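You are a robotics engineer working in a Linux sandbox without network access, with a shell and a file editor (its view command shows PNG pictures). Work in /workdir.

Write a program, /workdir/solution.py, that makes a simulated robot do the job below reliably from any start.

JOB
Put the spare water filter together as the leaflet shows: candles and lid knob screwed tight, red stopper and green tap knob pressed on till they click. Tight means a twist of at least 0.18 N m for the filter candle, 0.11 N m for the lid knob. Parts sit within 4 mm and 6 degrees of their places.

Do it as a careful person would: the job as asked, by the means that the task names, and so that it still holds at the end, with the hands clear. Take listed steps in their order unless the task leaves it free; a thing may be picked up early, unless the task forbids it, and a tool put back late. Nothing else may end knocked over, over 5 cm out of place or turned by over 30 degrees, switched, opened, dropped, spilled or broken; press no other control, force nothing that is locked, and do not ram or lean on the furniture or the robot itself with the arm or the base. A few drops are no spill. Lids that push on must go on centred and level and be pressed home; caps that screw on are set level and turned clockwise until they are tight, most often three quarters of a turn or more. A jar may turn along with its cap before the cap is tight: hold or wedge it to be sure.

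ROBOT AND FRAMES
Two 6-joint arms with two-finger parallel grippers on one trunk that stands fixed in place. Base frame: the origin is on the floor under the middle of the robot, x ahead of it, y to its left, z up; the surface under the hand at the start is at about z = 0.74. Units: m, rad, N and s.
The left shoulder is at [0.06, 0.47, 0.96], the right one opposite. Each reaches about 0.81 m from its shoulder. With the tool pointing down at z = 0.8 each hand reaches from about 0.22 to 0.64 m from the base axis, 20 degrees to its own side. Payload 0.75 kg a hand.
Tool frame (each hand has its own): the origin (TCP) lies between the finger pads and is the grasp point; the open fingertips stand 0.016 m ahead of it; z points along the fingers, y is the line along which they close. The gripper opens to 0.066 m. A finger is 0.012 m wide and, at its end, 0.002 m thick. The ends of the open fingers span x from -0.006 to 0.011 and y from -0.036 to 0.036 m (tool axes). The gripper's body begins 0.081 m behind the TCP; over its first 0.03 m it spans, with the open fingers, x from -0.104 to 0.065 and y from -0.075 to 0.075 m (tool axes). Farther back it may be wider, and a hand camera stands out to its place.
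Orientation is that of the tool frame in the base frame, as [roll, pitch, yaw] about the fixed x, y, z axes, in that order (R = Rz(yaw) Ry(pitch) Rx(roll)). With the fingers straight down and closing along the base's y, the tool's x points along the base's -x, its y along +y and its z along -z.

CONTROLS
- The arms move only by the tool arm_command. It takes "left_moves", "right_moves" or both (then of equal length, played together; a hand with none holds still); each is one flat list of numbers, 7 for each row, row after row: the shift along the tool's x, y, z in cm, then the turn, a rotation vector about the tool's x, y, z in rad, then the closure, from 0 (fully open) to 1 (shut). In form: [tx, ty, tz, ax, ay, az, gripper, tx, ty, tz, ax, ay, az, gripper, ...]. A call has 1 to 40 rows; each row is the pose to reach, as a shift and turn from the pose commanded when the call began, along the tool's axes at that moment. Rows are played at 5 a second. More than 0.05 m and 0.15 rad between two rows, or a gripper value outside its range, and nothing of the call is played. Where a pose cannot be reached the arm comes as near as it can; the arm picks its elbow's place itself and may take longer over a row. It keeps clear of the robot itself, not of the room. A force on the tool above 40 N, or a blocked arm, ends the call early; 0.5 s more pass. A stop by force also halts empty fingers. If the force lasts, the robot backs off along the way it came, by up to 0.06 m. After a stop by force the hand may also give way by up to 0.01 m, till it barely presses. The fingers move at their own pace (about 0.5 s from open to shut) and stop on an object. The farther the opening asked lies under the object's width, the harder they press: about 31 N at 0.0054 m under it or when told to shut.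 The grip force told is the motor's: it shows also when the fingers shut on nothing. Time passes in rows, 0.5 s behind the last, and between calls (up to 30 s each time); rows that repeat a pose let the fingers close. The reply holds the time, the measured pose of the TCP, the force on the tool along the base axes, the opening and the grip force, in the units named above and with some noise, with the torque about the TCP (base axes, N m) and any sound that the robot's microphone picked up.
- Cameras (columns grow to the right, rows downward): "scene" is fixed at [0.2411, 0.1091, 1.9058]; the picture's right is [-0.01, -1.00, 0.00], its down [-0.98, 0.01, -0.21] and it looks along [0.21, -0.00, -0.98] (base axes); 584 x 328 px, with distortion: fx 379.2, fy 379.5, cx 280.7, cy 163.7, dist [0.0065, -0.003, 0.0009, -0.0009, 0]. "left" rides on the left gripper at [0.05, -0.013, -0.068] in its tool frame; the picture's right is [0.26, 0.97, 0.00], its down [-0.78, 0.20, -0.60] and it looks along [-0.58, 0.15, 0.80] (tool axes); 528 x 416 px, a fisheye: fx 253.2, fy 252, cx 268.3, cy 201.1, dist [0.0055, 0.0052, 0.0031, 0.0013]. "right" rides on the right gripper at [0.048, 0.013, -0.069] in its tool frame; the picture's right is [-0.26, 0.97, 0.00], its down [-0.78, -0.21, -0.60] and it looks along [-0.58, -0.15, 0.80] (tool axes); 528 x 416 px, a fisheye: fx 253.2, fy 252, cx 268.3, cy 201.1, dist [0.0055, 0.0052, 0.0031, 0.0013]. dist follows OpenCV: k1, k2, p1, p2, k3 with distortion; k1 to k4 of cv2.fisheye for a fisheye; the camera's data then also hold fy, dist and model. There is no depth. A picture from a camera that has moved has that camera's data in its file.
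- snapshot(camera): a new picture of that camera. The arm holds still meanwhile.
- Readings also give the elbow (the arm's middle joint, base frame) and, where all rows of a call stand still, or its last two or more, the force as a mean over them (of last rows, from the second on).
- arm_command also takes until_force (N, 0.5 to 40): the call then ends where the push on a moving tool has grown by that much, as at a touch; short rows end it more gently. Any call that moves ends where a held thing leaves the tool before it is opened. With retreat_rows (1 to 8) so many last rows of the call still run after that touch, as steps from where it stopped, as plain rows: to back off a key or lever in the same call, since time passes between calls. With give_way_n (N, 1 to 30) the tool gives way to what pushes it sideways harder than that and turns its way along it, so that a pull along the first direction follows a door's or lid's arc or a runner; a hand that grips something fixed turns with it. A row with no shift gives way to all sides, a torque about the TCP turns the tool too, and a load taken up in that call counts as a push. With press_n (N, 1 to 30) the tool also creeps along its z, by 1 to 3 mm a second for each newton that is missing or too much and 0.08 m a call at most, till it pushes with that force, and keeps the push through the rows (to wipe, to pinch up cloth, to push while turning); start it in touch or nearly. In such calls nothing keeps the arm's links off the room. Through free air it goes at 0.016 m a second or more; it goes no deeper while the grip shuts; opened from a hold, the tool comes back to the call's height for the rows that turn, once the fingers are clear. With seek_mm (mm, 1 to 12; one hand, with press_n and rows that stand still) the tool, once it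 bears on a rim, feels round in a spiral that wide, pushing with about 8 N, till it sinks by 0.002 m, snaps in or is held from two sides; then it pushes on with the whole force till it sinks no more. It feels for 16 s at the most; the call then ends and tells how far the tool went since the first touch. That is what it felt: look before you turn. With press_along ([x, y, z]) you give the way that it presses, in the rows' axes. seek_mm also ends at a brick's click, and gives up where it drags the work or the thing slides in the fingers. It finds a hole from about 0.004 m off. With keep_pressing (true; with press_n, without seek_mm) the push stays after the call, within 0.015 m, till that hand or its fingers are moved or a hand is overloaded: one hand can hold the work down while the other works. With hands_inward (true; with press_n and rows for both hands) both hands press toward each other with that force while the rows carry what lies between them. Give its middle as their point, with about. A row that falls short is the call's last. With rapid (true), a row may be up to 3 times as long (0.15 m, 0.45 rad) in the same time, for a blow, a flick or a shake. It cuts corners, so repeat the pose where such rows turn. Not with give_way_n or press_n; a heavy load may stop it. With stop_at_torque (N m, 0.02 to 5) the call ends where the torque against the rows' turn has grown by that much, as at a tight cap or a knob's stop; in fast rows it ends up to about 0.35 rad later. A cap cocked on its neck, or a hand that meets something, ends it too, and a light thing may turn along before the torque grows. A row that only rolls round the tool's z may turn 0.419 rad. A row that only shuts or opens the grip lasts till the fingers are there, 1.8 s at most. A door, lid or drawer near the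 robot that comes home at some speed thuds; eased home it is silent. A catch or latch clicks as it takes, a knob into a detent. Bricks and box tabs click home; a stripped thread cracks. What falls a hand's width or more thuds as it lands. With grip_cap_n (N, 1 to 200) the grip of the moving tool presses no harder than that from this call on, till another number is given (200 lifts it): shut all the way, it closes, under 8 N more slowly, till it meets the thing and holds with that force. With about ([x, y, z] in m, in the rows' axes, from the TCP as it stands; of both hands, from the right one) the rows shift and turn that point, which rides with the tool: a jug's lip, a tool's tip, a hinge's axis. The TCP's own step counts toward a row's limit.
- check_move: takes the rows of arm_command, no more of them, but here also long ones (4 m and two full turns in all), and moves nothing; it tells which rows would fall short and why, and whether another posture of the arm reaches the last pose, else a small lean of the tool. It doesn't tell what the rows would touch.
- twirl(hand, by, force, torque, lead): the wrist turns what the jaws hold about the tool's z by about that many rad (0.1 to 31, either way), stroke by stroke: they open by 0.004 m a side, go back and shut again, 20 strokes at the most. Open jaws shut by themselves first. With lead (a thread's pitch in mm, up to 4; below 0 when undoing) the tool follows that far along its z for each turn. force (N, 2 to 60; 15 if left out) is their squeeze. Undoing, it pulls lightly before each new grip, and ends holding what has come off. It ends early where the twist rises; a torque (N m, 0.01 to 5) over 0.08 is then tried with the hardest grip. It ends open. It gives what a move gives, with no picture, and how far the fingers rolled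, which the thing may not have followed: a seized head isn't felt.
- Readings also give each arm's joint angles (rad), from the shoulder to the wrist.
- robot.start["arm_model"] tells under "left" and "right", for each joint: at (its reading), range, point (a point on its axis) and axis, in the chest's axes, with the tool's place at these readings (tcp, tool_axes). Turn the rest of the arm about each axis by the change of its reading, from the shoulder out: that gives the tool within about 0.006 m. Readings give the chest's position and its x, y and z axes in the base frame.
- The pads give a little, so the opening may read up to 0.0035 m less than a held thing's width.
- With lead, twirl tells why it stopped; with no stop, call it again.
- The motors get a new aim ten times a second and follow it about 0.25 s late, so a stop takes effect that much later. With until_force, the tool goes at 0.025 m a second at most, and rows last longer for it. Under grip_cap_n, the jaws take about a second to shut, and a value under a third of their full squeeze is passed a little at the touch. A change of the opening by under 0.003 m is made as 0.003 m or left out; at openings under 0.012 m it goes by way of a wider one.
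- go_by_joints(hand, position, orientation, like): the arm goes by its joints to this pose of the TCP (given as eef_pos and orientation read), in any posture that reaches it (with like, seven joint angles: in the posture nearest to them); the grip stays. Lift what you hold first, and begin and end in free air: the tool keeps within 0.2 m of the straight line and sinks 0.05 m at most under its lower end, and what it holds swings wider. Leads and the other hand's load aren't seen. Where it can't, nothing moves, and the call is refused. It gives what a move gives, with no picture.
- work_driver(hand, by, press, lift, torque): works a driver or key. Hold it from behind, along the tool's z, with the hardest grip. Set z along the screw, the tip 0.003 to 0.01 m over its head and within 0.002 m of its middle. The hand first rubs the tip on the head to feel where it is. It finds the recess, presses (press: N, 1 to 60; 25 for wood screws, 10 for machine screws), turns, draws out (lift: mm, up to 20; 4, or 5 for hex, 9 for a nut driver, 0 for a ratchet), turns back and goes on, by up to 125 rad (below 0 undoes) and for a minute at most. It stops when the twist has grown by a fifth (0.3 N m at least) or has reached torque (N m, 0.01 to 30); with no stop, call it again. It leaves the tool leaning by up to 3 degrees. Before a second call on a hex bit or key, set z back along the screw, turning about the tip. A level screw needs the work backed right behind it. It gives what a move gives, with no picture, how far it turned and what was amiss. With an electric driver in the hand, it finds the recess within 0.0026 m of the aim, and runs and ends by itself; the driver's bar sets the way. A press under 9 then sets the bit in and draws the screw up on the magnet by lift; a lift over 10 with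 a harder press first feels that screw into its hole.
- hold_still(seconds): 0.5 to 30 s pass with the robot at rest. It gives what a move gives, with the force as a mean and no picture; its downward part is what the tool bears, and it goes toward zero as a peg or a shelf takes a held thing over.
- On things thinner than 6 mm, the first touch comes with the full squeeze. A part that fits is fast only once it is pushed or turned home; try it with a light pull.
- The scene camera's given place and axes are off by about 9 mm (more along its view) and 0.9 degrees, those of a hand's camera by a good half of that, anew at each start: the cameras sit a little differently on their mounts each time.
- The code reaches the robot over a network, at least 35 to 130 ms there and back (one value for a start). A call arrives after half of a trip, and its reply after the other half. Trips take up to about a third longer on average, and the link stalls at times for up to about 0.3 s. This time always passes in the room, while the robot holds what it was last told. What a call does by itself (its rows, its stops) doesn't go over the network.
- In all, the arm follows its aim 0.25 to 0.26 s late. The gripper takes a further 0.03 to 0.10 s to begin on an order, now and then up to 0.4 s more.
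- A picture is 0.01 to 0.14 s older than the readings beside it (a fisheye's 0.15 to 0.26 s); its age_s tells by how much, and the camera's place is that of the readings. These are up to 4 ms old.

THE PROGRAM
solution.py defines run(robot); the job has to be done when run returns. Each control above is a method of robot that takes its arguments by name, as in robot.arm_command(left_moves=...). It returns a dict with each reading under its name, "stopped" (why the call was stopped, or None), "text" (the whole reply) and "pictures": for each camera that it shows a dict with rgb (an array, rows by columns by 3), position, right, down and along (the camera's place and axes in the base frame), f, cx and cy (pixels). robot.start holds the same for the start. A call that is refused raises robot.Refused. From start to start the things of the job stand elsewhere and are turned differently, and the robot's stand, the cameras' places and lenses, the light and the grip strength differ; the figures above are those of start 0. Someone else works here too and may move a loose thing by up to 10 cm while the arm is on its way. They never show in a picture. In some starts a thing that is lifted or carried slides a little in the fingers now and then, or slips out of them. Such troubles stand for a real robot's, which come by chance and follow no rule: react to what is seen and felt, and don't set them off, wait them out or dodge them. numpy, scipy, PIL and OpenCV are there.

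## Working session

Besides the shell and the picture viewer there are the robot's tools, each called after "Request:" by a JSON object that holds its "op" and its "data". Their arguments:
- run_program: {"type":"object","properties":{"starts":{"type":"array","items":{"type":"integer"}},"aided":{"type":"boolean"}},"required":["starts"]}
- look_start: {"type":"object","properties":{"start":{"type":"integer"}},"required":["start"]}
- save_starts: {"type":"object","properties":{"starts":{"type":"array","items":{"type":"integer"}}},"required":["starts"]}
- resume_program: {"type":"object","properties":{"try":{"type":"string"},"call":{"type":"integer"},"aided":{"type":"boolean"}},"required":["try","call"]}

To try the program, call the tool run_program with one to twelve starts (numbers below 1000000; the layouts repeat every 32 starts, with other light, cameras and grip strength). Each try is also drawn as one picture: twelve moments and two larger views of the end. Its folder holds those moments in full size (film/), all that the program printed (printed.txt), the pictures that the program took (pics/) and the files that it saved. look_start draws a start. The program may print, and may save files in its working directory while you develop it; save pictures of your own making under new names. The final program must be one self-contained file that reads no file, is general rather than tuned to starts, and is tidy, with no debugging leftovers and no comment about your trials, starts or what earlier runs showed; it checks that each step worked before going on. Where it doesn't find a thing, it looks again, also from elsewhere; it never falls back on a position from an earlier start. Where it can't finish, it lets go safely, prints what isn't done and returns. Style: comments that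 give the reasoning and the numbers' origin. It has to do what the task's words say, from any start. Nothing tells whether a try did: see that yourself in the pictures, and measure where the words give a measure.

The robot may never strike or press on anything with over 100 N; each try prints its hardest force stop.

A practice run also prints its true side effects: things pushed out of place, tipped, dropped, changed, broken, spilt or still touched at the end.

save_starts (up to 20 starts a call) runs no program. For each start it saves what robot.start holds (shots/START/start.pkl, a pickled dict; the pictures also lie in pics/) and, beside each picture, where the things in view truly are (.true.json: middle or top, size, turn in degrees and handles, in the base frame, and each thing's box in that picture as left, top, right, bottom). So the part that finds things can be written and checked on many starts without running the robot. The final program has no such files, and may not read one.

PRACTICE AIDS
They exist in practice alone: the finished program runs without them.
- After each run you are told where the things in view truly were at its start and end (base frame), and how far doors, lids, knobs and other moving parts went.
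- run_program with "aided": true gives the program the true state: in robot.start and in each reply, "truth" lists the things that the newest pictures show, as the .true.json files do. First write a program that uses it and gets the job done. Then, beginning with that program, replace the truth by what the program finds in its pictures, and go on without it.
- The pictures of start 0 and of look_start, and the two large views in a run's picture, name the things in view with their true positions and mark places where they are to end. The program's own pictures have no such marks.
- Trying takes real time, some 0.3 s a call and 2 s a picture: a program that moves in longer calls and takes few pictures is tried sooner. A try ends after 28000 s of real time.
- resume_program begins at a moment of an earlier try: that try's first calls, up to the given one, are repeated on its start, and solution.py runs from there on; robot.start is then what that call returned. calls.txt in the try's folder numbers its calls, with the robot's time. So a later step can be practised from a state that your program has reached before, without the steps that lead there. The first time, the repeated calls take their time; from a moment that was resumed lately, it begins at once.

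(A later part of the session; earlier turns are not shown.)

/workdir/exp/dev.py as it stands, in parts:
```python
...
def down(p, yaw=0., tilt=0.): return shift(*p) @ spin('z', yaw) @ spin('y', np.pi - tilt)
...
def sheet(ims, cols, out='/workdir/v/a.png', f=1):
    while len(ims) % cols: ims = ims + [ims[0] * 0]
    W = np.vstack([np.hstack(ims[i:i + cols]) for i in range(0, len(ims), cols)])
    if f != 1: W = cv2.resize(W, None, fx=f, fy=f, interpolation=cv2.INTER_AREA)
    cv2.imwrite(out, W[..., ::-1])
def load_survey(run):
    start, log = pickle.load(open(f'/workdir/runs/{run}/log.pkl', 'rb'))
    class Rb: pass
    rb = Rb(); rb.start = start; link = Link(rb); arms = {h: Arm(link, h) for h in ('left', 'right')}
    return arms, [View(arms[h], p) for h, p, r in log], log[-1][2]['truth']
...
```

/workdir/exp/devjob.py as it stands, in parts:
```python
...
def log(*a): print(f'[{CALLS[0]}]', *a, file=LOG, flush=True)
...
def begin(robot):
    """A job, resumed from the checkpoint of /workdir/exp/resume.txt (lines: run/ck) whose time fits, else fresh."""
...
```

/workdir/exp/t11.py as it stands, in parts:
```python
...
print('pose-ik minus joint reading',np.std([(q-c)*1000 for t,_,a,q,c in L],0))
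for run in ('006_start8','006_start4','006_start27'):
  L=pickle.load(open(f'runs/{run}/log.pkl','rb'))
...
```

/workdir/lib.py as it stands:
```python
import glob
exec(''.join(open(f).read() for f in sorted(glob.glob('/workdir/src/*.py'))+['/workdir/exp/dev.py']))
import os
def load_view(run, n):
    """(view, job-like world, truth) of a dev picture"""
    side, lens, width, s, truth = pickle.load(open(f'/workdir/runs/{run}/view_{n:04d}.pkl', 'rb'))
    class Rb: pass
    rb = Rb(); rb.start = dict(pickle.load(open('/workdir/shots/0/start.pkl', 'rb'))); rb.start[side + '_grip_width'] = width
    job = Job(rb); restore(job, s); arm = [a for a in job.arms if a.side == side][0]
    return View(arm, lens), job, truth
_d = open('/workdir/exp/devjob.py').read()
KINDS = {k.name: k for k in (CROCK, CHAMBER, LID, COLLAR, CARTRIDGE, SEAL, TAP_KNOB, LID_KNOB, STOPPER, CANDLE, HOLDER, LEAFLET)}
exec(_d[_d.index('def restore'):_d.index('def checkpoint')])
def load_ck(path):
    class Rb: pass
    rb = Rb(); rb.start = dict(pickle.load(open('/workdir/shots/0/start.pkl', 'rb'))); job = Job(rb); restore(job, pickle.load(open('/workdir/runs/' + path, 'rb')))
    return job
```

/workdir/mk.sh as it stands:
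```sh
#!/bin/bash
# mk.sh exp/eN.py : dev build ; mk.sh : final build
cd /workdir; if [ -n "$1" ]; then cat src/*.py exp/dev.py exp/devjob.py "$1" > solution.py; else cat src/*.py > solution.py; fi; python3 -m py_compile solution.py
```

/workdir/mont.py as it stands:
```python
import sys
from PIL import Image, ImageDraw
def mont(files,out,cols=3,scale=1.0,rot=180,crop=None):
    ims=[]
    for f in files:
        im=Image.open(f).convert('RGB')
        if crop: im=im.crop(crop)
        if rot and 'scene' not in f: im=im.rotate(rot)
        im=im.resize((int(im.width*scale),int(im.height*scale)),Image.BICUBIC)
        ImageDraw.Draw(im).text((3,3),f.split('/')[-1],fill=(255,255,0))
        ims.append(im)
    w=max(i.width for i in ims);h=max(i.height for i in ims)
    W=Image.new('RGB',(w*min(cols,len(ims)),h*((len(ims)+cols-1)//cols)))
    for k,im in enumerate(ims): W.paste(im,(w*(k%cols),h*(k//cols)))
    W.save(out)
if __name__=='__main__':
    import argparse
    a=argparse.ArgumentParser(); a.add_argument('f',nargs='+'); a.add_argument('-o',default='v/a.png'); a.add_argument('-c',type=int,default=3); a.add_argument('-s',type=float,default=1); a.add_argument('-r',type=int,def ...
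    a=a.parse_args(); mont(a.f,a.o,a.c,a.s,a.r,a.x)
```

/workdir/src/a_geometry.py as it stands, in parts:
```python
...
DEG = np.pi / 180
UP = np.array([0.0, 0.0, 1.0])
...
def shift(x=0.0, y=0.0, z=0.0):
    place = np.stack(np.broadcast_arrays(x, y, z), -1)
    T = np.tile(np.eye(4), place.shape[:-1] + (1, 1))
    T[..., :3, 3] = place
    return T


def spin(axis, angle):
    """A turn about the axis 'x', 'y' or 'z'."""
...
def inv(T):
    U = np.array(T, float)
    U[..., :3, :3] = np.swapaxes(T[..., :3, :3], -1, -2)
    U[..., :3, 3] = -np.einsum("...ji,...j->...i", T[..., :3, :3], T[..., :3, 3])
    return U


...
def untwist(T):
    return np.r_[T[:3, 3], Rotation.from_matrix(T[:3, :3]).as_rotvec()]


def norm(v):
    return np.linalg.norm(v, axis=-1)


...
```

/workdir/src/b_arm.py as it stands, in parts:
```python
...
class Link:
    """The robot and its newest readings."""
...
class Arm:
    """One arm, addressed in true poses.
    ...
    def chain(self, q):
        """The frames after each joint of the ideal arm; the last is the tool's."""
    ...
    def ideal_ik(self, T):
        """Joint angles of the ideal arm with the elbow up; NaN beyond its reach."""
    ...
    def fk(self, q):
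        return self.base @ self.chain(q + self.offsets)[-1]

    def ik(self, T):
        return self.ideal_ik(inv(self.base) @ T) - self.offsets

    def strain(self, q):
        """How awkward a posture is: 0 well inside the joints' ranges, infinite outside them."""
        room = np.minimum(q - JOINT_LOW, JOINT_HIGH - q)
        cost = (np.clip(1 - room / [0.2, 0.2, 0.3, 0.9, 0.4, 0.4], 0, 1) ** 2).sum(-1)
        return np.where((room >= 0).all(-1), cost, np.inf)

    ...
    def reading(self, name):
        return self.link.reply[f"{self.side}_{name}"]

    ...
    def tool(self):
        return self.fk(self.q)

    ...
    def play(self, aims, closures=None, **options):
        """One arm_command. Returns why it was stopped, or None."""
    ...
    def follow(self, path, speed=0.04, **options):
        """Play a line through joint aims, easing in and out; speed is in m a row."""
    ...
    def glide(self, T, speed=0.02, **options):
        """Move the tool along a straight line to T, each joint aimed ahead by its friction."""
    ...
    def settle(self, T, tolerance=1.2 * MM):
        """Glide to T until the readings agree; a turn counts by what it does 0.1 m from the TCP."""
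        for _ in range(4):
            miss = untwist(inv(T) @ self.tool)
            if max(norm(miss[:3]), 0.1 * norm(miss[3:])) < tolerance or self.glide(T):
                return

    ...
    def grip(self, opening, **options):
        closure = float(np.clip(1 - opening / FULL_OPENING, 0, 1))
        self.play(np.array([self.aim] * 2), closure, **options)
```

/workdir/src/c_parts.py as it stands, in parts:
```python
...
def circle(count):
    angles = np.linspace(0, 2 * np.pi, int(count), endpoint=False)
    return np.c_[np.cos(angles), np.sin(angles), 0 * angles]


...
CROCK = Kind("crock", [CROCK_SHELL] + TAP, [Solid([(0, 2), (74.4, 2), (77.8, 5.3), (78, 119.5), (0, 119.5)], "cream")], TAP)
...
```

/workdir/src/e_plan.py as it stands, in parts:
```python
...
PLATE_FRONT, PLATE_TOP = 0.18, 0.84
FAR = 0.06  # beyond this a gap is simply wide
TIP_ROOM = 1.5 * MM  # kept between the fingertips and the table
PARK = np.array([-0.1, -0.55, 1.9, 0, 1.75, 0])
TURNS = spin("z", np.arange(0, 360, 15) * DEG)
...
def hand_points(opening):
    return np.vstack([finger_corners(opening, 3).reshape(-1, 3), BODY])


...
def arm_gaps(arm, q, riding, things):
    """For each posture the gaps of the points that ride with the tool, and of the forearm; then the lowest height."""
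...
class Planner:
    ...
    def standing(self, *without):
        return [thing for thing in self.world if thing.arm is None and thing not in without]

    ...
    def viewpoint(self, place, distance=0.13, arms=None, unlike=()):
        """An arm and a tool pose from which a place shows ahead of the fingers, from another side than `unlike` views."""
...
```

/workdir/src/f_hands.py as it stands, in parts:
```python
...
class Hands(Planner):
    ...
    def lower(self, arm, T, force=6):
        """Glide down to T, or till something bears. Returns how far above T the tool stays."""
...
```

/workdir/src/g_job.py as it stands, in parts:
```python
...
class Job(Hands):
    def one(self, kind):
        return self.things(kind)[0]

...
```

View /workdir/runs/015_start13/film.png

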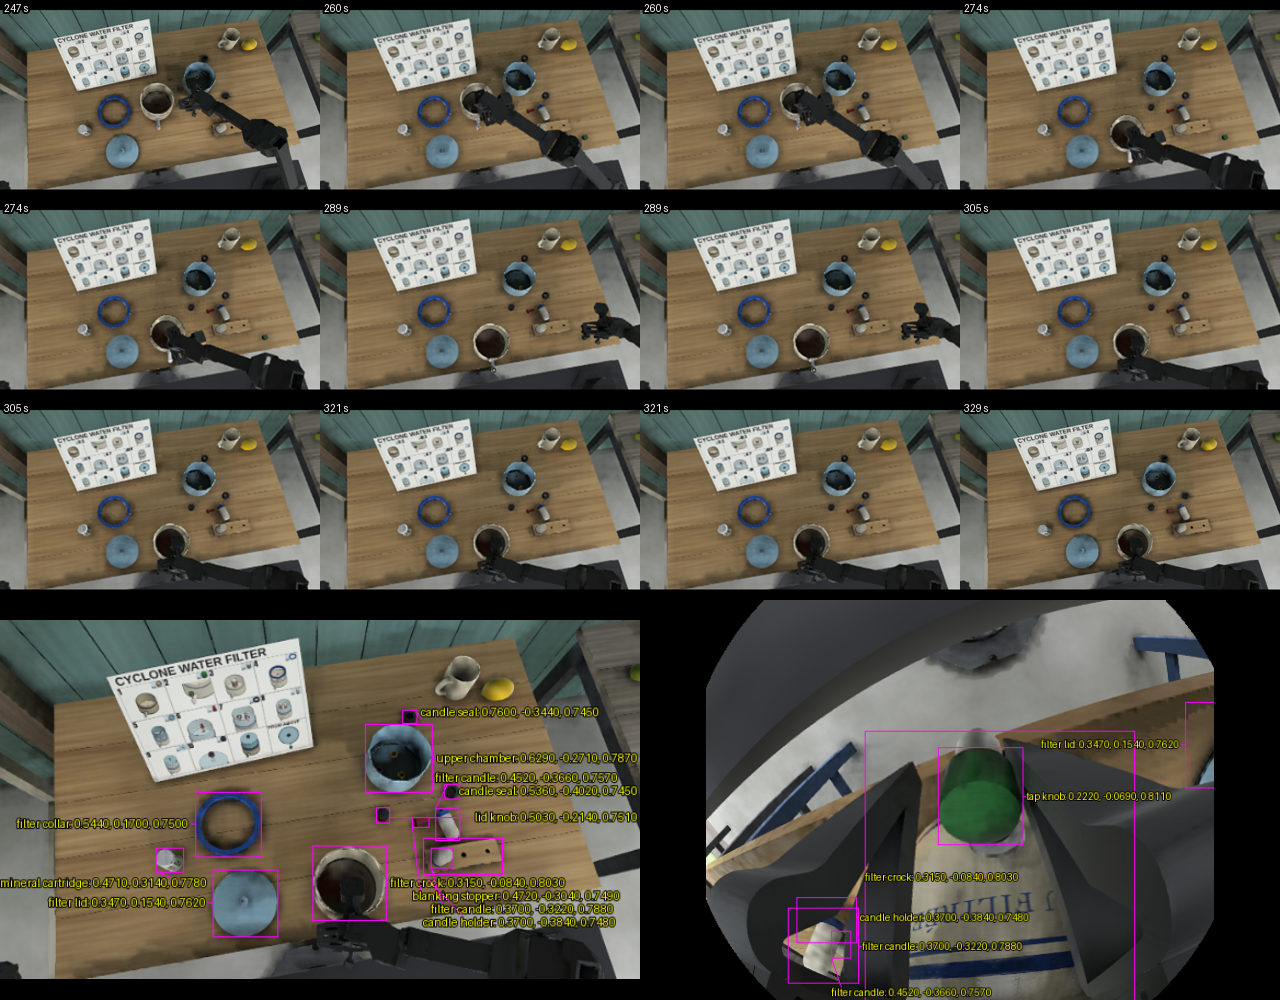

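```bash
cd /workdir && cat exp/e5.py exp/e4.py | head -70; ls runs/008_start8 runs/009_start8 runs/007_start8; cat exp/t9.py | head -40
```

```text
def run(robot):
    link = Link(robot); R = Arm(link, 'right'); L = Arm(link, 'left'); set_cal(R, 8); set_cal(L, 8)
    for a in (L, R): a.regain_aim(); print(extra(link.reply))
    L.follow([L.ik(down([0.3, 0.5, 1.05]))])
    rng = np.random.default_rng(0); log = []
    for k in range(8):
        T = down([rng.uniform(.3, .45), rng.uniform(-.4, -.15), rng.uniform(.92, 1.0)], rng.uniform(-1, 2), rng.uniform(0, .5))
        if not np.isfinite(R.strain(R.ik(T))): continue
        R.follow([R.ik(T)])
        for U in (T, shift(z=-0.02) @ T, shift(0.002, 0.001, -0.022) @ T):
            s = ''
            for i in range(5):
                R.glide(U); m = untwist(inv(U) @ R.tool); s += f' {norm(m[:3])/MM:.1f}/{norm(m[3:])/MM:.0f}'; log.append((R.ik(U), R.aim, R.q))
            print(k, s, 'band', (R.band / MM).round(1), 'sag', (R.sag / MM).round(1))
    for c in (0.25, 0.5, 0.75, 0.9, 1): R.grip(FULL_OPENING * (1 - c)); print(c, R.width, R.reading('finger_force'))
    T = down([0.28, -0.25, 0.80], 0.7); R.follow([R.ik(shift(z=0.1) @ T)]); R.settle(T)
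    for z in (0.765, 0.76, 0.757, 0.754, 0.75, 0.745, 0.735, 0.72, 0.70):
        T[2, 3] = z; R.follow([R.ik(T)], 0.01); R.play(np.array([R.aim] * 3)); print('z', z, R.tool[:3, 3], R.reading('wrist_force'), R.reading('torque'), ((R.aim - R.q) / MM).round(1), extra(link.reply))
    T[2, 3] = 0.77; R.follow([R.ik(T)], 0.01); R.settle(T)
    for f in (3, 10, 20):
        R.play(np.array([R.aim] * 10), press_n=f); print('press', f, link.reply['time'], R.tool[:3, 3], R.reading('wrist_force'), extra(link.reply))
        R.play(np.array([R.aim] * 3)); print('  after', R.tool[:3, 3], R.reading('wrist_force'))
        R.glide(shift(z=0.02) @ R.tool); print('  up', R.tool[:3, 3]); R.regain_aim(); print('  regain', R.tool[:3, 3]); R.settle(T)
    R.glide(shift(z=-0.05) @ T, until_force=4); print('until', R.tool[:3, 3], R.reading('wrist_force'), extra(link.reply))
    R.glide(shift(z=0.03) @ R.tool); R.regain_aim(); R.glide(shift(z=0.15) @ T); R.grip(0.03)
    c = np.array([0.535, -0.123, 0.86]); goal = np.array([0.40, -0.02, 0.86]); u = unit(goal - c)
    az = np.arctan2(u[1], u[0]); u = np.array([-1., 0.3, 0]); u = unit(u); az = np.arctan2(u[1], u[0]); p = c + 0.075 * u
    T = down(p - [0, 0, 0.02], az - np.pi / 2); print(R.ik(T))
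    R.follow([R.ik(shift(z=0.06) @ T)]); R.settle(shift(z=0.05) @ T); R.settle(T); R.grip(0); print(R.width, brief(link, 'filter crock'))
    for k in range(1, 9):
        R.follow([R.ik(shift(*(u * 0.02 * k)) @ T)], 0.01); print(k, R.tool[:3, 3] - T[:3, 3], R.width, R.reading('wrist_force'), brief(link, 'filter crock'))
    R.follow([R.q], 0.01); R.grip(0.03); R.glide(shift(z=0.08) @ R.tool); print(brief(link, 'filter crock'))
    pickle.dump(log, open('log.pkl', 'wb'))
def run(robot):
    b=B(robot); h='right'
    x=np.array([0.3,0.,0.3,-1.5,2.1,-0.1,8.5,0.8,1.5,-2.2,-0.2,1.5]); Bs=pose(SH[h],np.eye(3))@pose(x[6:9]/1000,rv(x[9:]/1000))@pose(-SH[h],np.eye(3)); o=np.radians(x[:6])
    rd=lambda T: fk(h,ik(h,np.linalg.inv(Bs)@T)-o)
    b.move('left',pose([0.3,0.5,1.05],down(0)))
    T=pose([0.40,-0.15,0.92],down(0.7)); b.move(h,T)
    def err(r,T): 
        M=tool_pose(r,h); return f"t{r['time']:.1f} {((M-T)[:3,3]*1000).round(1)} q{((ik(h,M)-ik(h,T))*1000).round(1)} F{r[h+'_wrist_force']}"
    print(err(b.r,T))
    for s in (0.5,0.5,1,2,5): print('hold',err(robot.hold_still(seconds=s),T))
    for ax in range(3):
        for d in (1,2,3,4,3,2,1,0,-1,-2):
            U=T.copy(); U[ax,3]+=d*0.001; b.move(h,U); print(ax,d,err(b.r,T))
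        b.move(h,T)
    c=np.array([0.535,-0.123,0.86]); az=np.arctan2(*(c-SH[h])[1::-1]); p=c-0.075*np.array([np.cos(az),np.sin(az),0])
    R=down(az-np.pi/2)
    tr=lambda: [(t['centre'],t['yaw'],t['tilt']) for t in b.r['truth'] if t['name']=='filter crock']
    b.move(h,rd(pose(p+[0,0,0.05],R)),g=0.5); b.move(h,rd(pose(p-[0,0,0.025],R)),step=0.015); print(b.r[h+'_wrist_force'],tr())
    b.move(h,b.cmd[h],g=1,hold=4); print(b.r[h+'_grip_width'],b.r[h+'_finger_force'],b.r[h+'_wrist_force'],tr()); b.snap(h)
    for dz in (0.01,0.02,0.04,0.06):
        b.move(h,rd(pose(p+[0,0,dz-0.025],R)),step=0.01,hold=2); print(dz,b.r[h+'_grip_width'],b.r[h+'_wrist_force'],b.r[h+'_torque'],tr(),err(b.r,b.cmd[h]))
    b.snap(h); b.snap('scene')
    b.move(h,rd(pose(p+[-0.03,0.02,-0.023],R)),step=0.01,hold=2); print(tr())
    b.move(h,rd(pose(p+[-0.06,0.04,-0.023],R)),step=0.01,hold=2); print(tr(),b.r[h+'_wrist_force'])
    b.move(h,b.cmd[h],g=0.5,hold=3); b.move(h,rd(pose(p+[-0.06,0.04,0.08],R))); print(tr())
    b.save()
runs/007_start8:
calls.txt
film
film.png
log.pkl
pics
printed.txt
solution.py

runs/008_start8:
calls.txt
film
film.png
log.pkl
pics
printed.txt
solution.py

runs/009_start8:
calls.txt
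film
film.png
log.pkl
pics
printed.txt
solution.py
exec(open('exp/lib0.py').read()); exec(open('exp/vis0.py').read())
for s in (8,4,27):
    L,vs=load_views(f'006_start{s}')
    for h in ('left','right'):
        A=np.array([undelta(inv(tool_pose(v['r'],h))@cam_pose(v['p'])) for v in vs if v['h']==h]); print(h,np.median(A,0).round(5),A.std(0).round(5))
        rows=[];prev=None
        for e in L:
            if e[0]=='move' and e[1]==h:
                qc=ik(h,e[2]); qm=ik(h,tool_pose(e[3],h))
                if qc is None or qm is None: continue
                if prev is not None: rows.append(np.r_[qm-qc,qc-prev])
                prev=qc
        A=np.array(rows)
        print('   ',' | '.join(f"{np.median(A[A[:,6+j]>0.05,j])*1000:.1f} {np.median(A[A[:,6+j]<-0.05,j])*1000:.1f} sd{np.median(abs(A[A[:,6+j]>0.05,j]-np.median(A[A[:,6+j]>0.05,j])))*1500:.1f}" for j in range(6)))
print((A[4:18]*1000).round(1))
_,groups=pickle.load(open('exp/finger.pkl','rb'))
L,vs=load_views('006_start8')
def tr(h,v,x): 
    q=ik(h,tool_pose(v['r'],h)); return pose(SH[h],np.eye(3))@delta(np.array(x[12:])/1000)@pose(-SH[h],np.eye(3))@fk(h,q+np.radians(x[:6]))
xr=[0.3,0.,0.3,-1.5,2.1,-0.1,0.1,0.3,0.7,-0.2,-0.7,-0.6,8.5,0.8,1.5,-2.2,-0.2,1.5]; xl=[0.9,-0.1,0.2,-3.2,-1.3,1.9,-0.4,0.1,0.2,-4.5,2.1,1.7,-1.9,-1.8,0.6,1.2,3.7,-3.6]
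ims=[]
for v in [v for v in vs if v['h']=='left'][-5:]:
    V=View(v['p']); C=tr('left',v,xl)@groups[8,'left'][1]@delta(np.array(xl[6:12])/1000); T=tr('right',v,xr); S=4
    im=cv2.resize((255*(v['p']['rgb']/255.)**0.6).astype(np.uint8),None,fx=S,fy=S,interpolation=cv2.INTER_CUBIC)
    side=abs(T[0,0])>0.9
    if 0.2<abs(T[0,0])<0.9: continue
    for z in np.arange(-0.2,0.021,0.02):
        for a in np.arange(-0.12,0.121,0.02):
            p=V.project(app(inv(C)@T,[a,0,z] if side else [0,a,z]))*S+1.5; cv2.circle(im,tuple(p.round().astype(int)),2,(255,0,0) if abs(a)<1e-6 or abs(z)<1e-6 or abs(z+0.1)<1e-6 else (255,255,0),-1)
    ims.append(im[::-1,::-1][:250*S,160*S:400*S])
sheet(ims[:2],2,f=0.85)
```

```bash
cd /workdir && cat > exp/t18.py <<'E'
exec(open('lib.py').read())
rows=[]
for run in ('007_start8','006_start8','006_start4','006_start27'):
    L=pickle.load(open(f'runs/{run}/log.pkl','rb'))
    class Rb: pass
    rb=Rb(); rb.start=L[0][1]; link=Link(rb); arms={h:Arm(link,h) for h in ('left','right')}
    for e in L:
        if e[0]=='move':
            a=arms[e[1]]; link.reply=e[3]; q=a.q; aim=a.ideal_ik(e[2])
            if not np.isfinite(aim).all() or abs(aim-q).max()>0.08: continue
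            T=a.chain(q)[-1]; J=np.array([np.r_[(a.chain(q+1e-5*np.eye(6)[j])[-1][:3,3]-T[:3,3])/1e-5, T[:3,:3]@untwist(inv(T)@a.chain(q+1e-5*np.eye(6)[j])[-1])[3:]/1e-5] for j in range(6)]).T
            w=np.r_[a.reading('wrist_force'),a.reading('torque')]
            rows.append(np.r_[aim-q,-J.T@w,norm((a.chain(q)[3][:3,3]-a.shoulder)[:2]),run=='007_start8'])
A=np.array(rows); print(len(A))
import matplotlib; matplotlib.use('Agg'); import matplotlib.pyplot as plt
f,ax=plt.subplots(2,3,figsize=(13,8))
for j in range(6): ax.flat[j].scatter(A[:,j]*1000,A[:,6+j],c=A[:,12],s=8); ax.flat[j].grid()
plt.savefig('v/a.png')
E
python3 exp/t18.py
```

```text
360Traceback (most recent call last):
  File "/workdir/exp/t18.py", line 15, in <module>
    import matplotlib; matplotlib.use('Agg'); import matplotlib.pyplot as plt
    ^^^^^^^^^^^^^^^^^
ModuleNotFoundError: No module named 'matplotlib'
```

```bash
cd /workdir && sed -i '/import matplotlib/,$d' exp/t18.py && cat >> exp/t18.py <<'E'
ims=[]
for j in range(6):
    x,y=A[:,j]*1000,A[:,6+j]; im=np.full((380,420,3),255,np.uint8)
    x0,x1=np.percentile(x,[0.5,99.5]); y0,y1=np.percentile(y,[0.5,99.5])
    for a,b,c in zip(x,y,A[:,12]): cv2.circle(im,(int(20+380*(a-x0)/(x1-x0)),int(360-340*(b-y0)/(y1-y0))),2,(int(c*400),0,255-int(c*400)),-1)
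    cv2.putText(im,f'j{j} x {x0:.1f}..{x1:.1f} y {y0:.2f}..{y1:.2f}',(5,15),0,0.5,(0,0,0)); ims.append(im)
    print(j,np.linalg.lstsq(np.c_[A[:,j],np.ones(len(A))],y,rcond=None)[0], np.corrcoef(x,y)[0,1])
sheet(ims,3)
E
python3 exp/t18.py; grep -n "^z \|press\|after" runs/008_start8/printed.txt | cut -c1-260
```

```text
360
0 [20.8712 -0.0056] 0.2602793465233857
1 [10.8867 -0.1328] 0.17150476681082027
2 [64.2392 -0.1039] 0.5871042199513749
3 [1.2124 0.0071] 0.05446772092766475
4 [-28.9774  -0.0884] -0.23028377343534942
5 [ 0.8185 -0.0012] 0.19093209521181126
32:z 0.765 [ 0.2791 -0.2514  0.7637] [-0.5, -0.2, 1.5] [0.06, -0.04, 0.0] [ 0.5 -2.9 -2.6  1.5  0.8 -2.9] 
33:z 0.76 [ 0.2785 -0.252   0.7589] [-0.2, -0.4, 1.2] [-0.04, 0.07, -0.01] [ 0.5 -2.5 -2.6  1.6 -3.6 -3. ] 
34:z 0.757 [ 0.2781 -0.2516  0.7564] [-0.1, -0.3, 1.0] [-0.05, 0.07, 0.03] [-1.4 -0.6 -2.7  1.7 -5.4 -3.1] 
35:z 0.754 [ 0.2788 -0.2517  0.7564] [-2.5, -3.8, 19.0] [-0.11, 0.12, 0.02] [  0.6   9.4  -3.    1.8 -13.1  -3.1] 
36:z 0.75 [ 0.2788 -0.2517  0.7558] [-6.9, -6.9, 33.5] [-0.18, 0.18, 0.04] [  0.6  20.7  -3.4   1.9 -24.   -1.2] 
37:z 0.745 [ 0.2783 -0.2507  0.7564] [-1.6, -0.6, 0.5] [0.02, -0.05, -0.02] [2. 0. 0. 0. 0. 0.] stops so far: 1, the hardest at 51 N
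38:z 0.735 [ 0.278  -0.251   0.7564] [-0.6, -0.6, 1.4] [0.03, -0.05, -0.02] [0. 0. 0. 0. 0. 0.] stops so far: 2, the hardest at 51 N
39:z 0.72 [ 0.278  -0.251   0.7564] [-1.4, -1.1, 1.0] [0.05, -0.03, -0.03] [0. 0. 0. 0. 0. 0.] stops so far: 3, the hardest at 51 N
40:z 0.7 [ 0.2784 -0.2506  0.7567] [-0.8, -1.5, 2.6] [0.06, -0.04, -0.01] [ 0.  0.  0.  0. -2.  0.] stops so far: 4, the hardest at 51 N
41:press 3 165.0 [ 0.282  -0.2475  0.7659] [0.0, 0.6, 1.1] stops so far: 4, the hardest at 51 N
42:  after [ 0.2817 -0.2478  0.7653] [0.4, 0.0, 1.2]
45:press 10 172.1 [ 0.2831 -0.2466  0.7562] [-3.7, -1.7, 7.5] stops so far: 4, the hardest at 51 N
46:  after [ 0.2831 -0.2466  0.7562] [-1.7, -2.7, 3.0]
49:press 20 181.7 [ 0.2825 -0.2469  0.757 ] [-2.1, -0.7, 4.3] stops so far: 5, the hardest at 51 N | stopped in row 7 (right hand): the force on the tool passed its limit at 44 N (the readings are from after the stop); the commanded pose is now the measured on
50:  after [ 0.2825 -0.2469  0.757 ] [-2.3, -0.8, 2.2]
```

View /workdir/v/a.png

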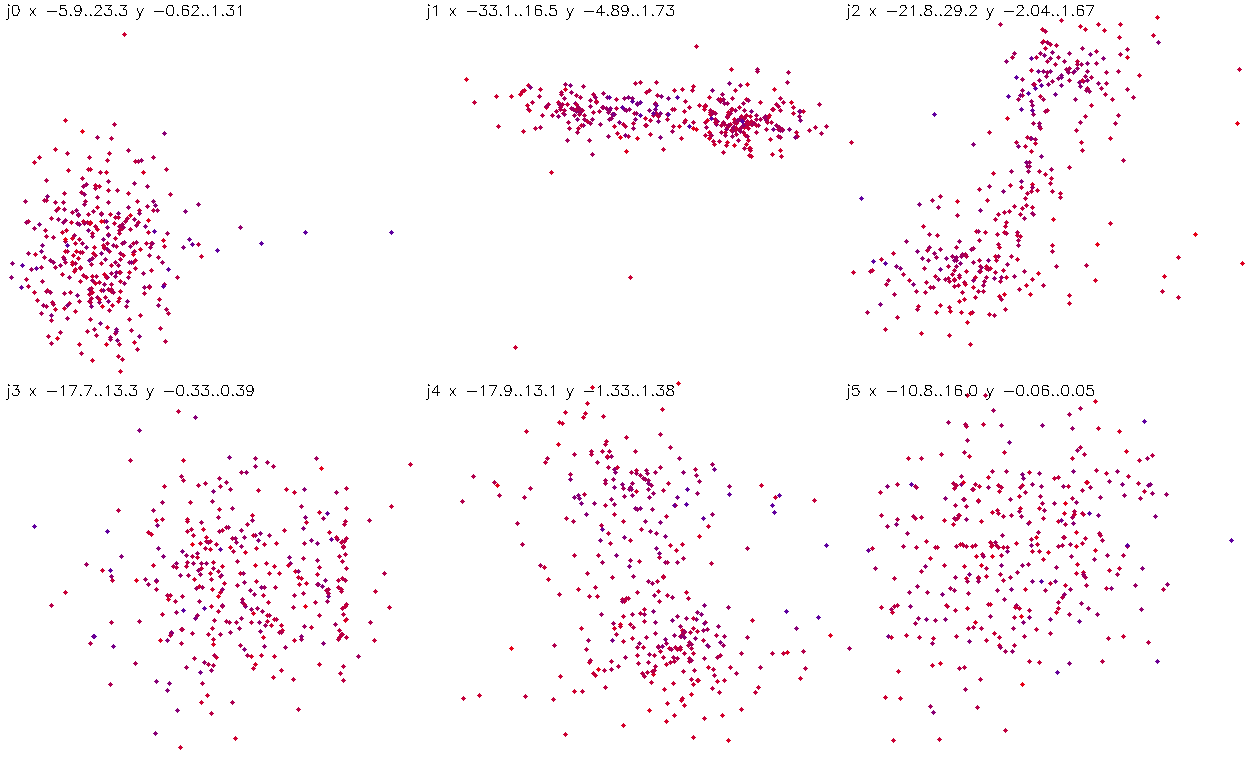

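```bash
cd /workdir && cat > exp/e10.py <<'E'
def run(robot):
    job = begin(robot); rows = []
    try:
        L, R = job.arms
        for a in job.arms: a.follow([PARK])
        R.grip(0)
        for p, yaw in (([0.27, -0.25, 0.765], 0.7), ([0.30, -0.05, 0.765], 1.0)):
            T = down(p, yaw); R.follow([R.ik(shift(z=0.12) @ T)]); R.settle(shift(z=0.01) @ T)
            job.lower(R, shift(z=-0.03) @ T); log(R.tool[:3, 3])
            R.follow(R.ik(shift(z=-0.002) @ R.fk(R.aim))[None]); base = R.aim.copy()
            for j, size in enumerate((10, 5, 8, 20, 12, 20)):
                for s in (1, 2, 1, -1, -2, -1, 0):
                    R.play(np.array([base + s * size * 5e-4 * np.eye(6)[j]] * 3))
                    rows.append((R.aim, R.q, np.r_[R.reading('wrist_force'), R.reading('torque')]))
                    log(j, s, ((R.aim - R.q) * 1000).round(1), rows[-1][2])
            R.glide(shift(z=0.12) @ T)
        pickle.dump(rows, open('rows.pkl', 'wb'))
    except Exception: log(traceback.format_exc())
E
./mk.sh exp/e10.py
```

```text
(no output)
```

Request:
{"op": "run_program", "data": {"starts": [13], "aided": true}}

```text
start 13: the program ran to its end; ended at 130 s after 103 calls; force stops 0; side effects: none; picture: runs/016_start13/film.png
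truly, at the start (base frame, m): filter crock middle [0.518, -0.043, 0.8], turned -96.0 degrees; mineral cartridge middle [0.471, 0.314, 0.778], turned -141.0 degrees; filter collar middle [0.544, 0.17, 0.75], turned 85.0 degrees; upper chamber middle [0.629, -0.271, 0.787], turned 6.0 degrees; filter lid middle [0.347, 0.154, 0.762], turned -88.0 degrees; candle seal middle [0.536, -0.402, 0.745], turned 77.0 degrees; candle seal middle [0.76, -0.344, 0.745], turned -103.0 degrees; tap knob middle [0.298, -0.533, 0.75], turned -171.0 degrees; blanking stopper middle [0.472, -0.304, 0.749], turned -146.0 degrees; lid knob middle [0.542, 0.387, 0.751], turned -19.0 degrees; filter candle middle [0.437, -0.186, 0.757], turned 93.0 degrees; filter candle middle [0.452, -0.366, 0.757], turned 106.0 degrees; candle holder middle [0.37, -0.385, 0.748], turned -90.0 degrees
truly, at the end (base frame, m): filter crock middle [0.518, -0.043, 0.8], turned -96.0 degrees; mineral cartridge middle [0.471, 0.314, 0.778], turned -141.0 degrees; filter collar middle [0.544, 0.17, 0.75], turned 85.0 degrees; upper chamber middle [0.629, -0.271, 0.787], turned 6.0 degrees; filter lid middle [0.347, 0.154, 0.762], turned -88.0 degrees; candle seal middle [0.536, -0.402, 0.745], turned 77.0 degrees; candle seal middle [0.76, -0.344, 0.745], turned -103.0 degrees; tap knob middle [0.298, -0.533, 0.75], turned -171.0 degrees; blanking stopper middle [0.472, -0.304, 0.749], turned -146.0 degrees; lid knob middle [0.542, 0.387, 0.751], turned -19.0 degrees; filter candle middle [0.437, -0.186, 0.757], turned 93.0 degrees; filter candle middle [0.452, -0.366, 0.757], turned 106.0 degrees; candle holder middle [0.37, -0.385, 0.748], turned -90.0 degrees
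```

```bash
cd /workdir && cat > exp/t19.py <<'E'
exec(open('lib.py').read())
job=load_ck('013_start3/ck_cleared.pkl'); a=job.arms[1]
rows=pickle.load(open('runs/016_start13/rows.pkl','rb')); A=[]
for aim,q,w in rows:
    T=a.chain(q)[-1]; J=np.array([np.r_[(a.chain(q+1e-5*np.eye(6)[j])[-1][:3,3]-T[:3,3])/1e-5, T[:3,:3]@untwist(inv(T)@a.chain(q+1e-5*np.eye(6)[j])[-1])[3:]/1e-5] for j in range(6)]).T
    A.append(np.r_[aim-q,-J.T@w,q])
A=np.array(A)
for half in (0,42):
  for j in range(6):
    B=A[half+7*j:half+7*j+7]; print(j,(B[:,j]*1000).round(1),B[:,6+j].round(2),((B[:,12+j]-B[0,12+j])*1000).round(1),np.polyfit(B[:,j],B[:,6+j],1).round(2))
E
python3 exp/t19.py; sed -n 1,20p runs/016_start13/log.txt | cut -c1-200
```

```text
0 [  2.6   7.6   2.6  -7.2 -12.1  -7.2  -3.5] [ 0.44  0.5   0.5  -0.19 -0.66 -0.37  0.21] [ 0.   0.   0.  -0.2 -0.3 -0.2  1.1] [63.69  0.22]
1 [ 8.4 10.9  8.1  3.5  1.   3.5  6.3] [1.66 2.1  2.37 1.82 0.33 0.65 2.27] [ 0.   0.   0.3 -0.  -0.1 -0.1 -0.3] [173.49   0.56]
2 [ 4.5  6.8  1.2 -5.  -4.9 -0.4  3.8] [ 0.58  1.19  0.13 -1.17 -0.96  0.57 -0.11] [ 0.   1.8  3.3  1.5 -2.6 -3.1 -3.3] [163.07  -0.11]
3 [10.9 12.1  6.3 12.2  2.4 12.4 15.9] [ 0.03  0.13 -0.04 -0.2  -0.34 -0.18  0.  ] [  0.    8.8   4.6 -21.2 -21.5 -21.5 -15. ] [19.56 -0.29]
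4 [  0.5   3.4  -2.  -14.1 -18.5 -12.2  -6.4] [-0.17  0.24  0.19 -0.85 -1.37 -1.11 -0.73] [0.  3.1 2.4 2.5 1.  0.7 0.8] [73.08 -0.03]
5 [-10.2  -8.1 -18.1 -17.  -20.1  -9.1 -12.2] [-0.04 -0.01  0.   -0.1  -0.06  0.01 -0.02] [  0.    8.    8.  -13.2 -20.1 -21.1  -8. ] [4.11 0.02]
0 [  5.8  10.    5.   -5.  -10.   -5.   -0.2] [-0.3   0.39 -0.18 -0.94 -1.2  -1.09 -0.12] [0.  0.8 0.9 0.9 0.9 0.9 1. ] [76.78 -0.5 ]
1 [10.7 14.2 11.7  6.3  4.2  6.5 10.1] [ 1.47  4.21  2.76 -0.19  0.56  1.73  3.02] [ 0.  -1.1 -1.1 -0.7 -1.  -0.9 -1.9] [363.61  -1.38]
2 [ -9.9  -4.6  -8.9 -17.6 -16.7 -13.6 -15.3] [ 0.95  3.28  1.9  -0.74 -1.17  0.41  0.03] [ 0.  -1.4 -1.1 -0.3 -5.3 -4.4  1.4] [318.31   4.6 ]
3 [ 5.7  0.  -7.5 -5.5 -5.  -2.8  2.1] [ 0.16  0.03 -0.17 -0.15 -0.17  0.05  0.07] [  0.   15.6  13.1  -8.9 -19.3 -11.6  -6.5] [26.79  0.02]
4 [16.8 23.  17.   4.8  3.3  9.5 15.6] [-0.15  0.29 -0.13 -0.72 -1.25 -0.97 -0.45] [ 0.  -0.2 -0.2 -0.1 -4.5 -4.7 -4.9] [69.72 -1.38]
5 [ 1.   4.  -2.9 -4.7 -2.6  0.3  3.2] [-0.04  0.02 -0.09 -0.04 -0.02  0.01 -0.02] [  0.    7.    3.9 -14.3 -26.3 -19.3 -12.1] [ 6.82 -0.02]
[7]    >> arm_command {'until_force': 6} stopped in row 4 (right hand): the force on the tool changed by as much as was asked; the commanded pose now lies on the row's line, as far along as the tool g
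[8]    >> arm_command {'until_force': 6} stopped in row 1 (right hand): the force on the tool changed by as much as was asked; the commanded pose now lies on the row's line, as far along as the tool g
[8]  lower 20.4 F [0.8, -0.1, 2.5] (2s)
[8] [ 0.2692 -0.25    0.7554]
[10] 0 1 [ 2.6  6.7 -0.4  6.9 -5.7 -7.5] [-1.6  -3.7   4.7   0.08  0.   -0.02]
[11] 0 2 [ 7.6  6.7 -0.4  6.9 -5.7 -7.5] [-0.5  -2.8   5.6   0.   -0.02 -0.02]
[12] 0 1 [ 2.6  6.7 -0.4  6.9 -5.7 -7.5] [-0.9  -3.1   6.8   0.05  0.   -0.05]
[13] 0 -1 [-7.2  6.9 -0.7  6.9 -5.6 -7.2] [-3.   -2.1   8.4   0.04  0.06 -0.03]
[14] 0 -2 [-12.1   6.5   0.1   6.7  -7.   -8.9] [-4.7  -1.7   5.6   0.07  0.02 -0.02]
[15] 0 -1 [ -7.2   6.    1.1   6.4  -8.5 -12.8] [-3.6  -1.9   5.6   0.08 -0.02 -0.02]
[16] 0 0 [ -3.5   5.9   1.3  10.5  -8.8 -19.7] [-1.6  -2.4   6.    0.05  0.   -0.06]
[17] 1 1 [ -3.5   8.4   1.3  10.5  -8.8 -19.7] [-3.4  -3.    8.5   0.   -0.01  0.  ]
[18] 1 2 [ -3.5  10.9   1.3  10.5  -8.8 -19.7] [-3.3  -4.2  10.5   0.01  0.01 -0.03]
[19] 1 1 [ -3.5   8.1   1.3  10.5  -8.5 -19.8] [-2.9  -3.6  10.9   0.01  0.01  0.  ]
[20] 1 -1 [ -3.5   3.5   1.3  10.6  -8.8 -11.9] [-1.1  -1.    7.4  -0.1   0.07  0.  ]
[21] 1 -2 [-2.2  1.   1.1  6.5 -8.5 -5.9] [-2.   -1.9   3.    0.    0.03  0.03]
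[22] 1 -1 [-2.2  3.5  1.1  6.5 -8.5 -6.9] [-2.1  -2.8   4.7  -0.06  0.03  0.  ]
[23] 1 0 [-2.1  6.3  0.6  6.7 -7.2 -7. ] [-1.7  -3.3  10.4  -0.13  0.1   0.04]
[24] 2 1 [ -3.1   6.    4.5  10.8  -7.1 -11.7] [-0.8  -1.8  11.1  -0.11  0.06 -0.06]
[25] 2 2 [ -3.5   6.8   6.8  11.3  -4.2 -13.5] [-0.2  -1.   12.   -0.03  0.12 -0.03]
```

```bash
cd /workdir
cat > exp/t20.py <<'E'
exec(open('lib.py').read())
job=load_ck('014_start13/ck_drawn.pkl'); c=job.one(CROCK); print(c.T, c.middle)
print(job.viewpoint(c.middle+0.06*UP))
place=c.middle+0.06*UP; arm=job.arms[1]
leans = np.concatenate([np.eye(4)[None]] + [TURNS[::2] @ spin("y", a * DEG) for a in (15, 30, 45)])
axes = (leans[:, None] @ spin("y", np.pi) @ TURNS[::2]).reshape(-1, 4, 4)
tools = np.concatenate([shift(*place) @ axes @ shift(-0.02, 0, -0.13 - more) for more in (0, 0.06)])
q=arm.ik(tools); s=arm.strain(q); print(np.isfinite(s).sum())
k=np.argmin(s); print(q[k], arm_gaps(arm,q[k][None],hand_points(0.066),job.standing())[0].min())
E
python3 exp/t20.py; ls runs/010_start13/pics | head -30
```

```text
[[-0.1017  0.9948  0.      0.342 ]
 [-0.9948 -0.1017  0.     -0.0809]
 [ 0.      0.      1.      0.74  ]
 [ 0.      0.      0.      1.    ]] [ 0.3161 -0.0783  0.8   ]
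None
516
[0.955  0.4382 1.1952 0.0243 1.4998 0.9056] 0.019999999999999997
000_left.json
000_left.png
000_right.json
000_right.png
000_scene.json
000_scene.png
006_left.json
006_left.png
010_left.json
010_left.png
014_left.json
014_left.png
018_left.json
018_left.png
021_left.json
021_left.png
025_left.json
025_left.png
028_left.json
028_left.png
033_left.json
033_left.png
038_left.json
038_left.png
073_right.json
073_right.png
077_right.json
077_right.png
081_right.json
081_right.png
```

```bash
cd /workdir && sed -i 's/^FAR = 0.06 /FAR = 0.07 /' src/e_plan.py && ls runs/00[345]*/pics | head -80; ls runs/003_start3 runs/004_start8 runs/005_start8
```

```text
runs/003_start3/pics:
000_left.json
000_left.png
000_right.json
000_right.png
000_scene.json
000_scene.png

runs/004_start8/pics:
000_left.json
000_left.png
000_right.json
000_right.png
000_scene.json
000_scene.png
002_left.json
002_left.png
004_left.json
004_left.png
007_left.json
007_left.png
009_left.json
009_left.png
011_left.json
011_left.png
013_left.json
013_left.png

runs/005_start8/pics:
000_left.json
000_left.png
000_right.json
000_right.png
000_scene.json
000_scene.png
004_left.json
004_left.png
007_left.json
007_left.png
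012_left.json
012_left.png
016_left.json
016_left.png
021_left.json
021_left.png
026_left.json
026_left.png
032_right.json
032_right.png
037_right.json
037_right.png
039_right.json
039_right.png
044_right.json
044_right.png
049_right.json
049_right.png
051_right.json
051_right.png
056_right.json
056_right.png
061_right.json
061_right.png
066_right.json
066_right.png
068_right.json
068_right.png
073_right.json
073_right.png
078_right.json
078_right.png
082_right.json
082_right.png
085_right.json
085_right.png
runs/003_start3:
pics

runs/004_start8:
calls.txt
film
film.png
log.pkl
pics
printed.txt
solution.py

runs/005_start8:
calls.txt
film
film.png
log.pkl
pics
printed.txt
solution.py
```

```bash
cd /workdir && python3 mont.py runs/004_start8/pics/0{02,04,07,09,11,13}_left.png -o v/a.png -c 3 -s 1.0; python3 mont.py $(ls runs/005_start8/pics/*.png | tail -n +4) -o v/b.png -c 5 -s 0.6
```

```text
(no output)
```

View /workdir/v/a.png

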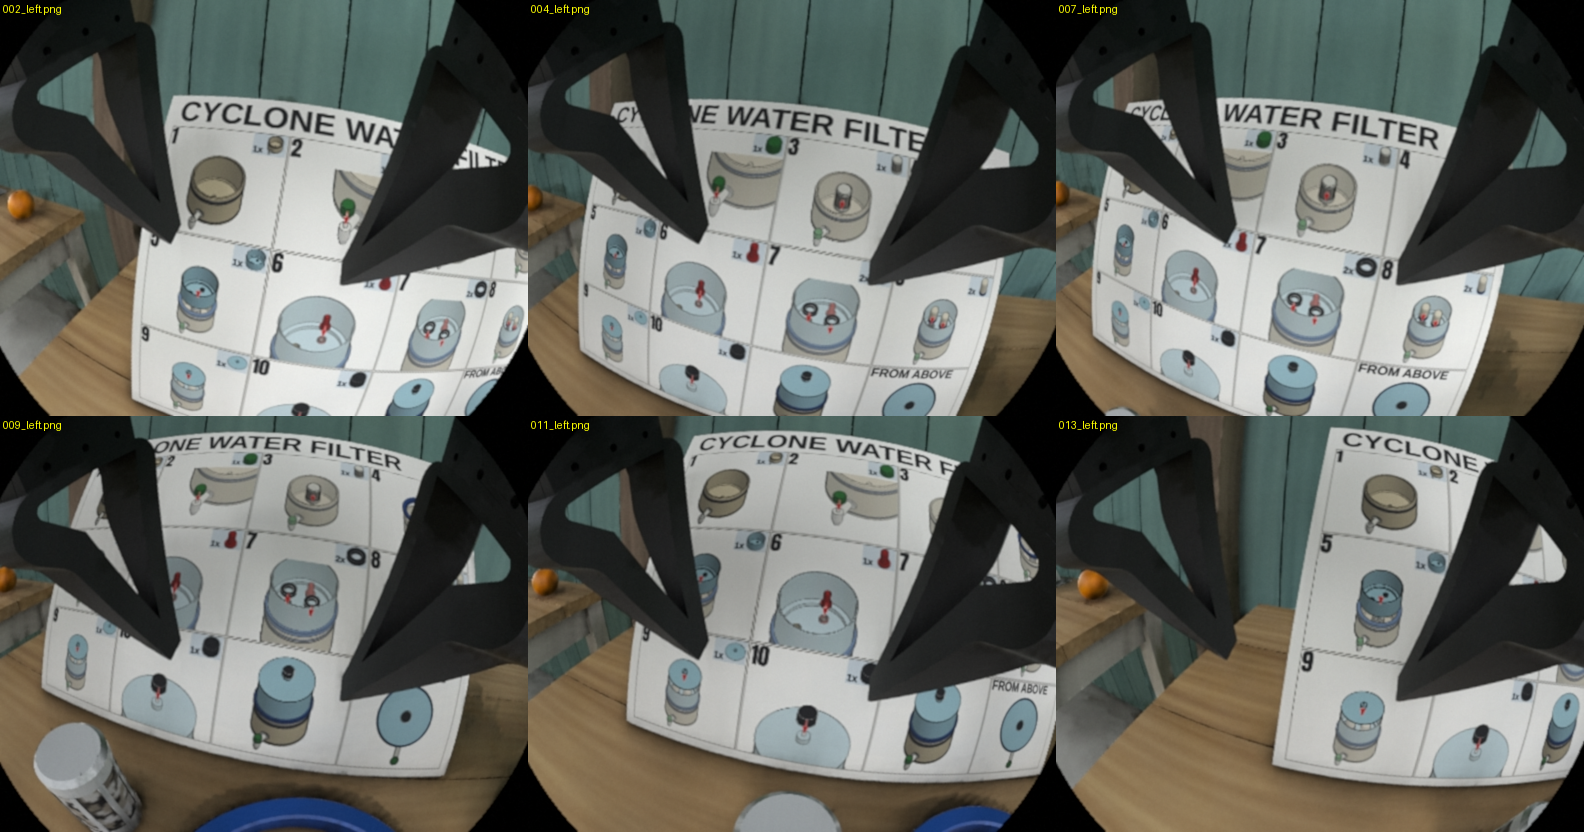

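View /workdir/v/b.png

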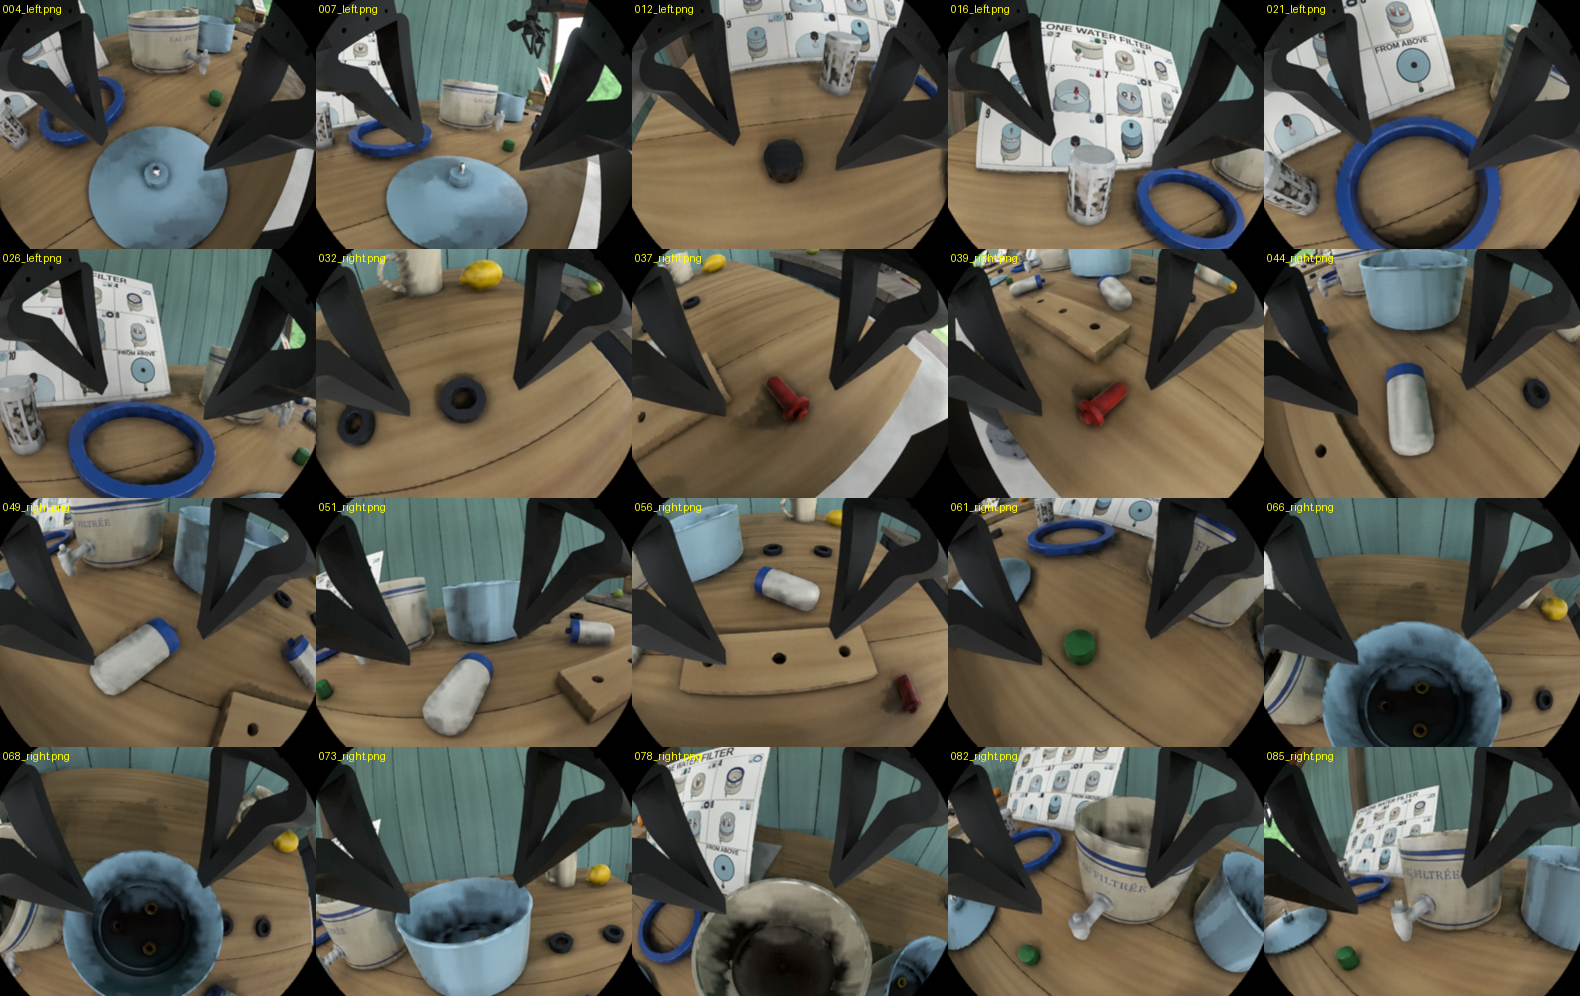

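```bash
cd /workdir && python3 mont.py runs/014_start13/v_0213.jpg runs/014_start13/v_0223.jpg -o v/a.png -c 2 -s 1.0
```

```text
(no output)
```

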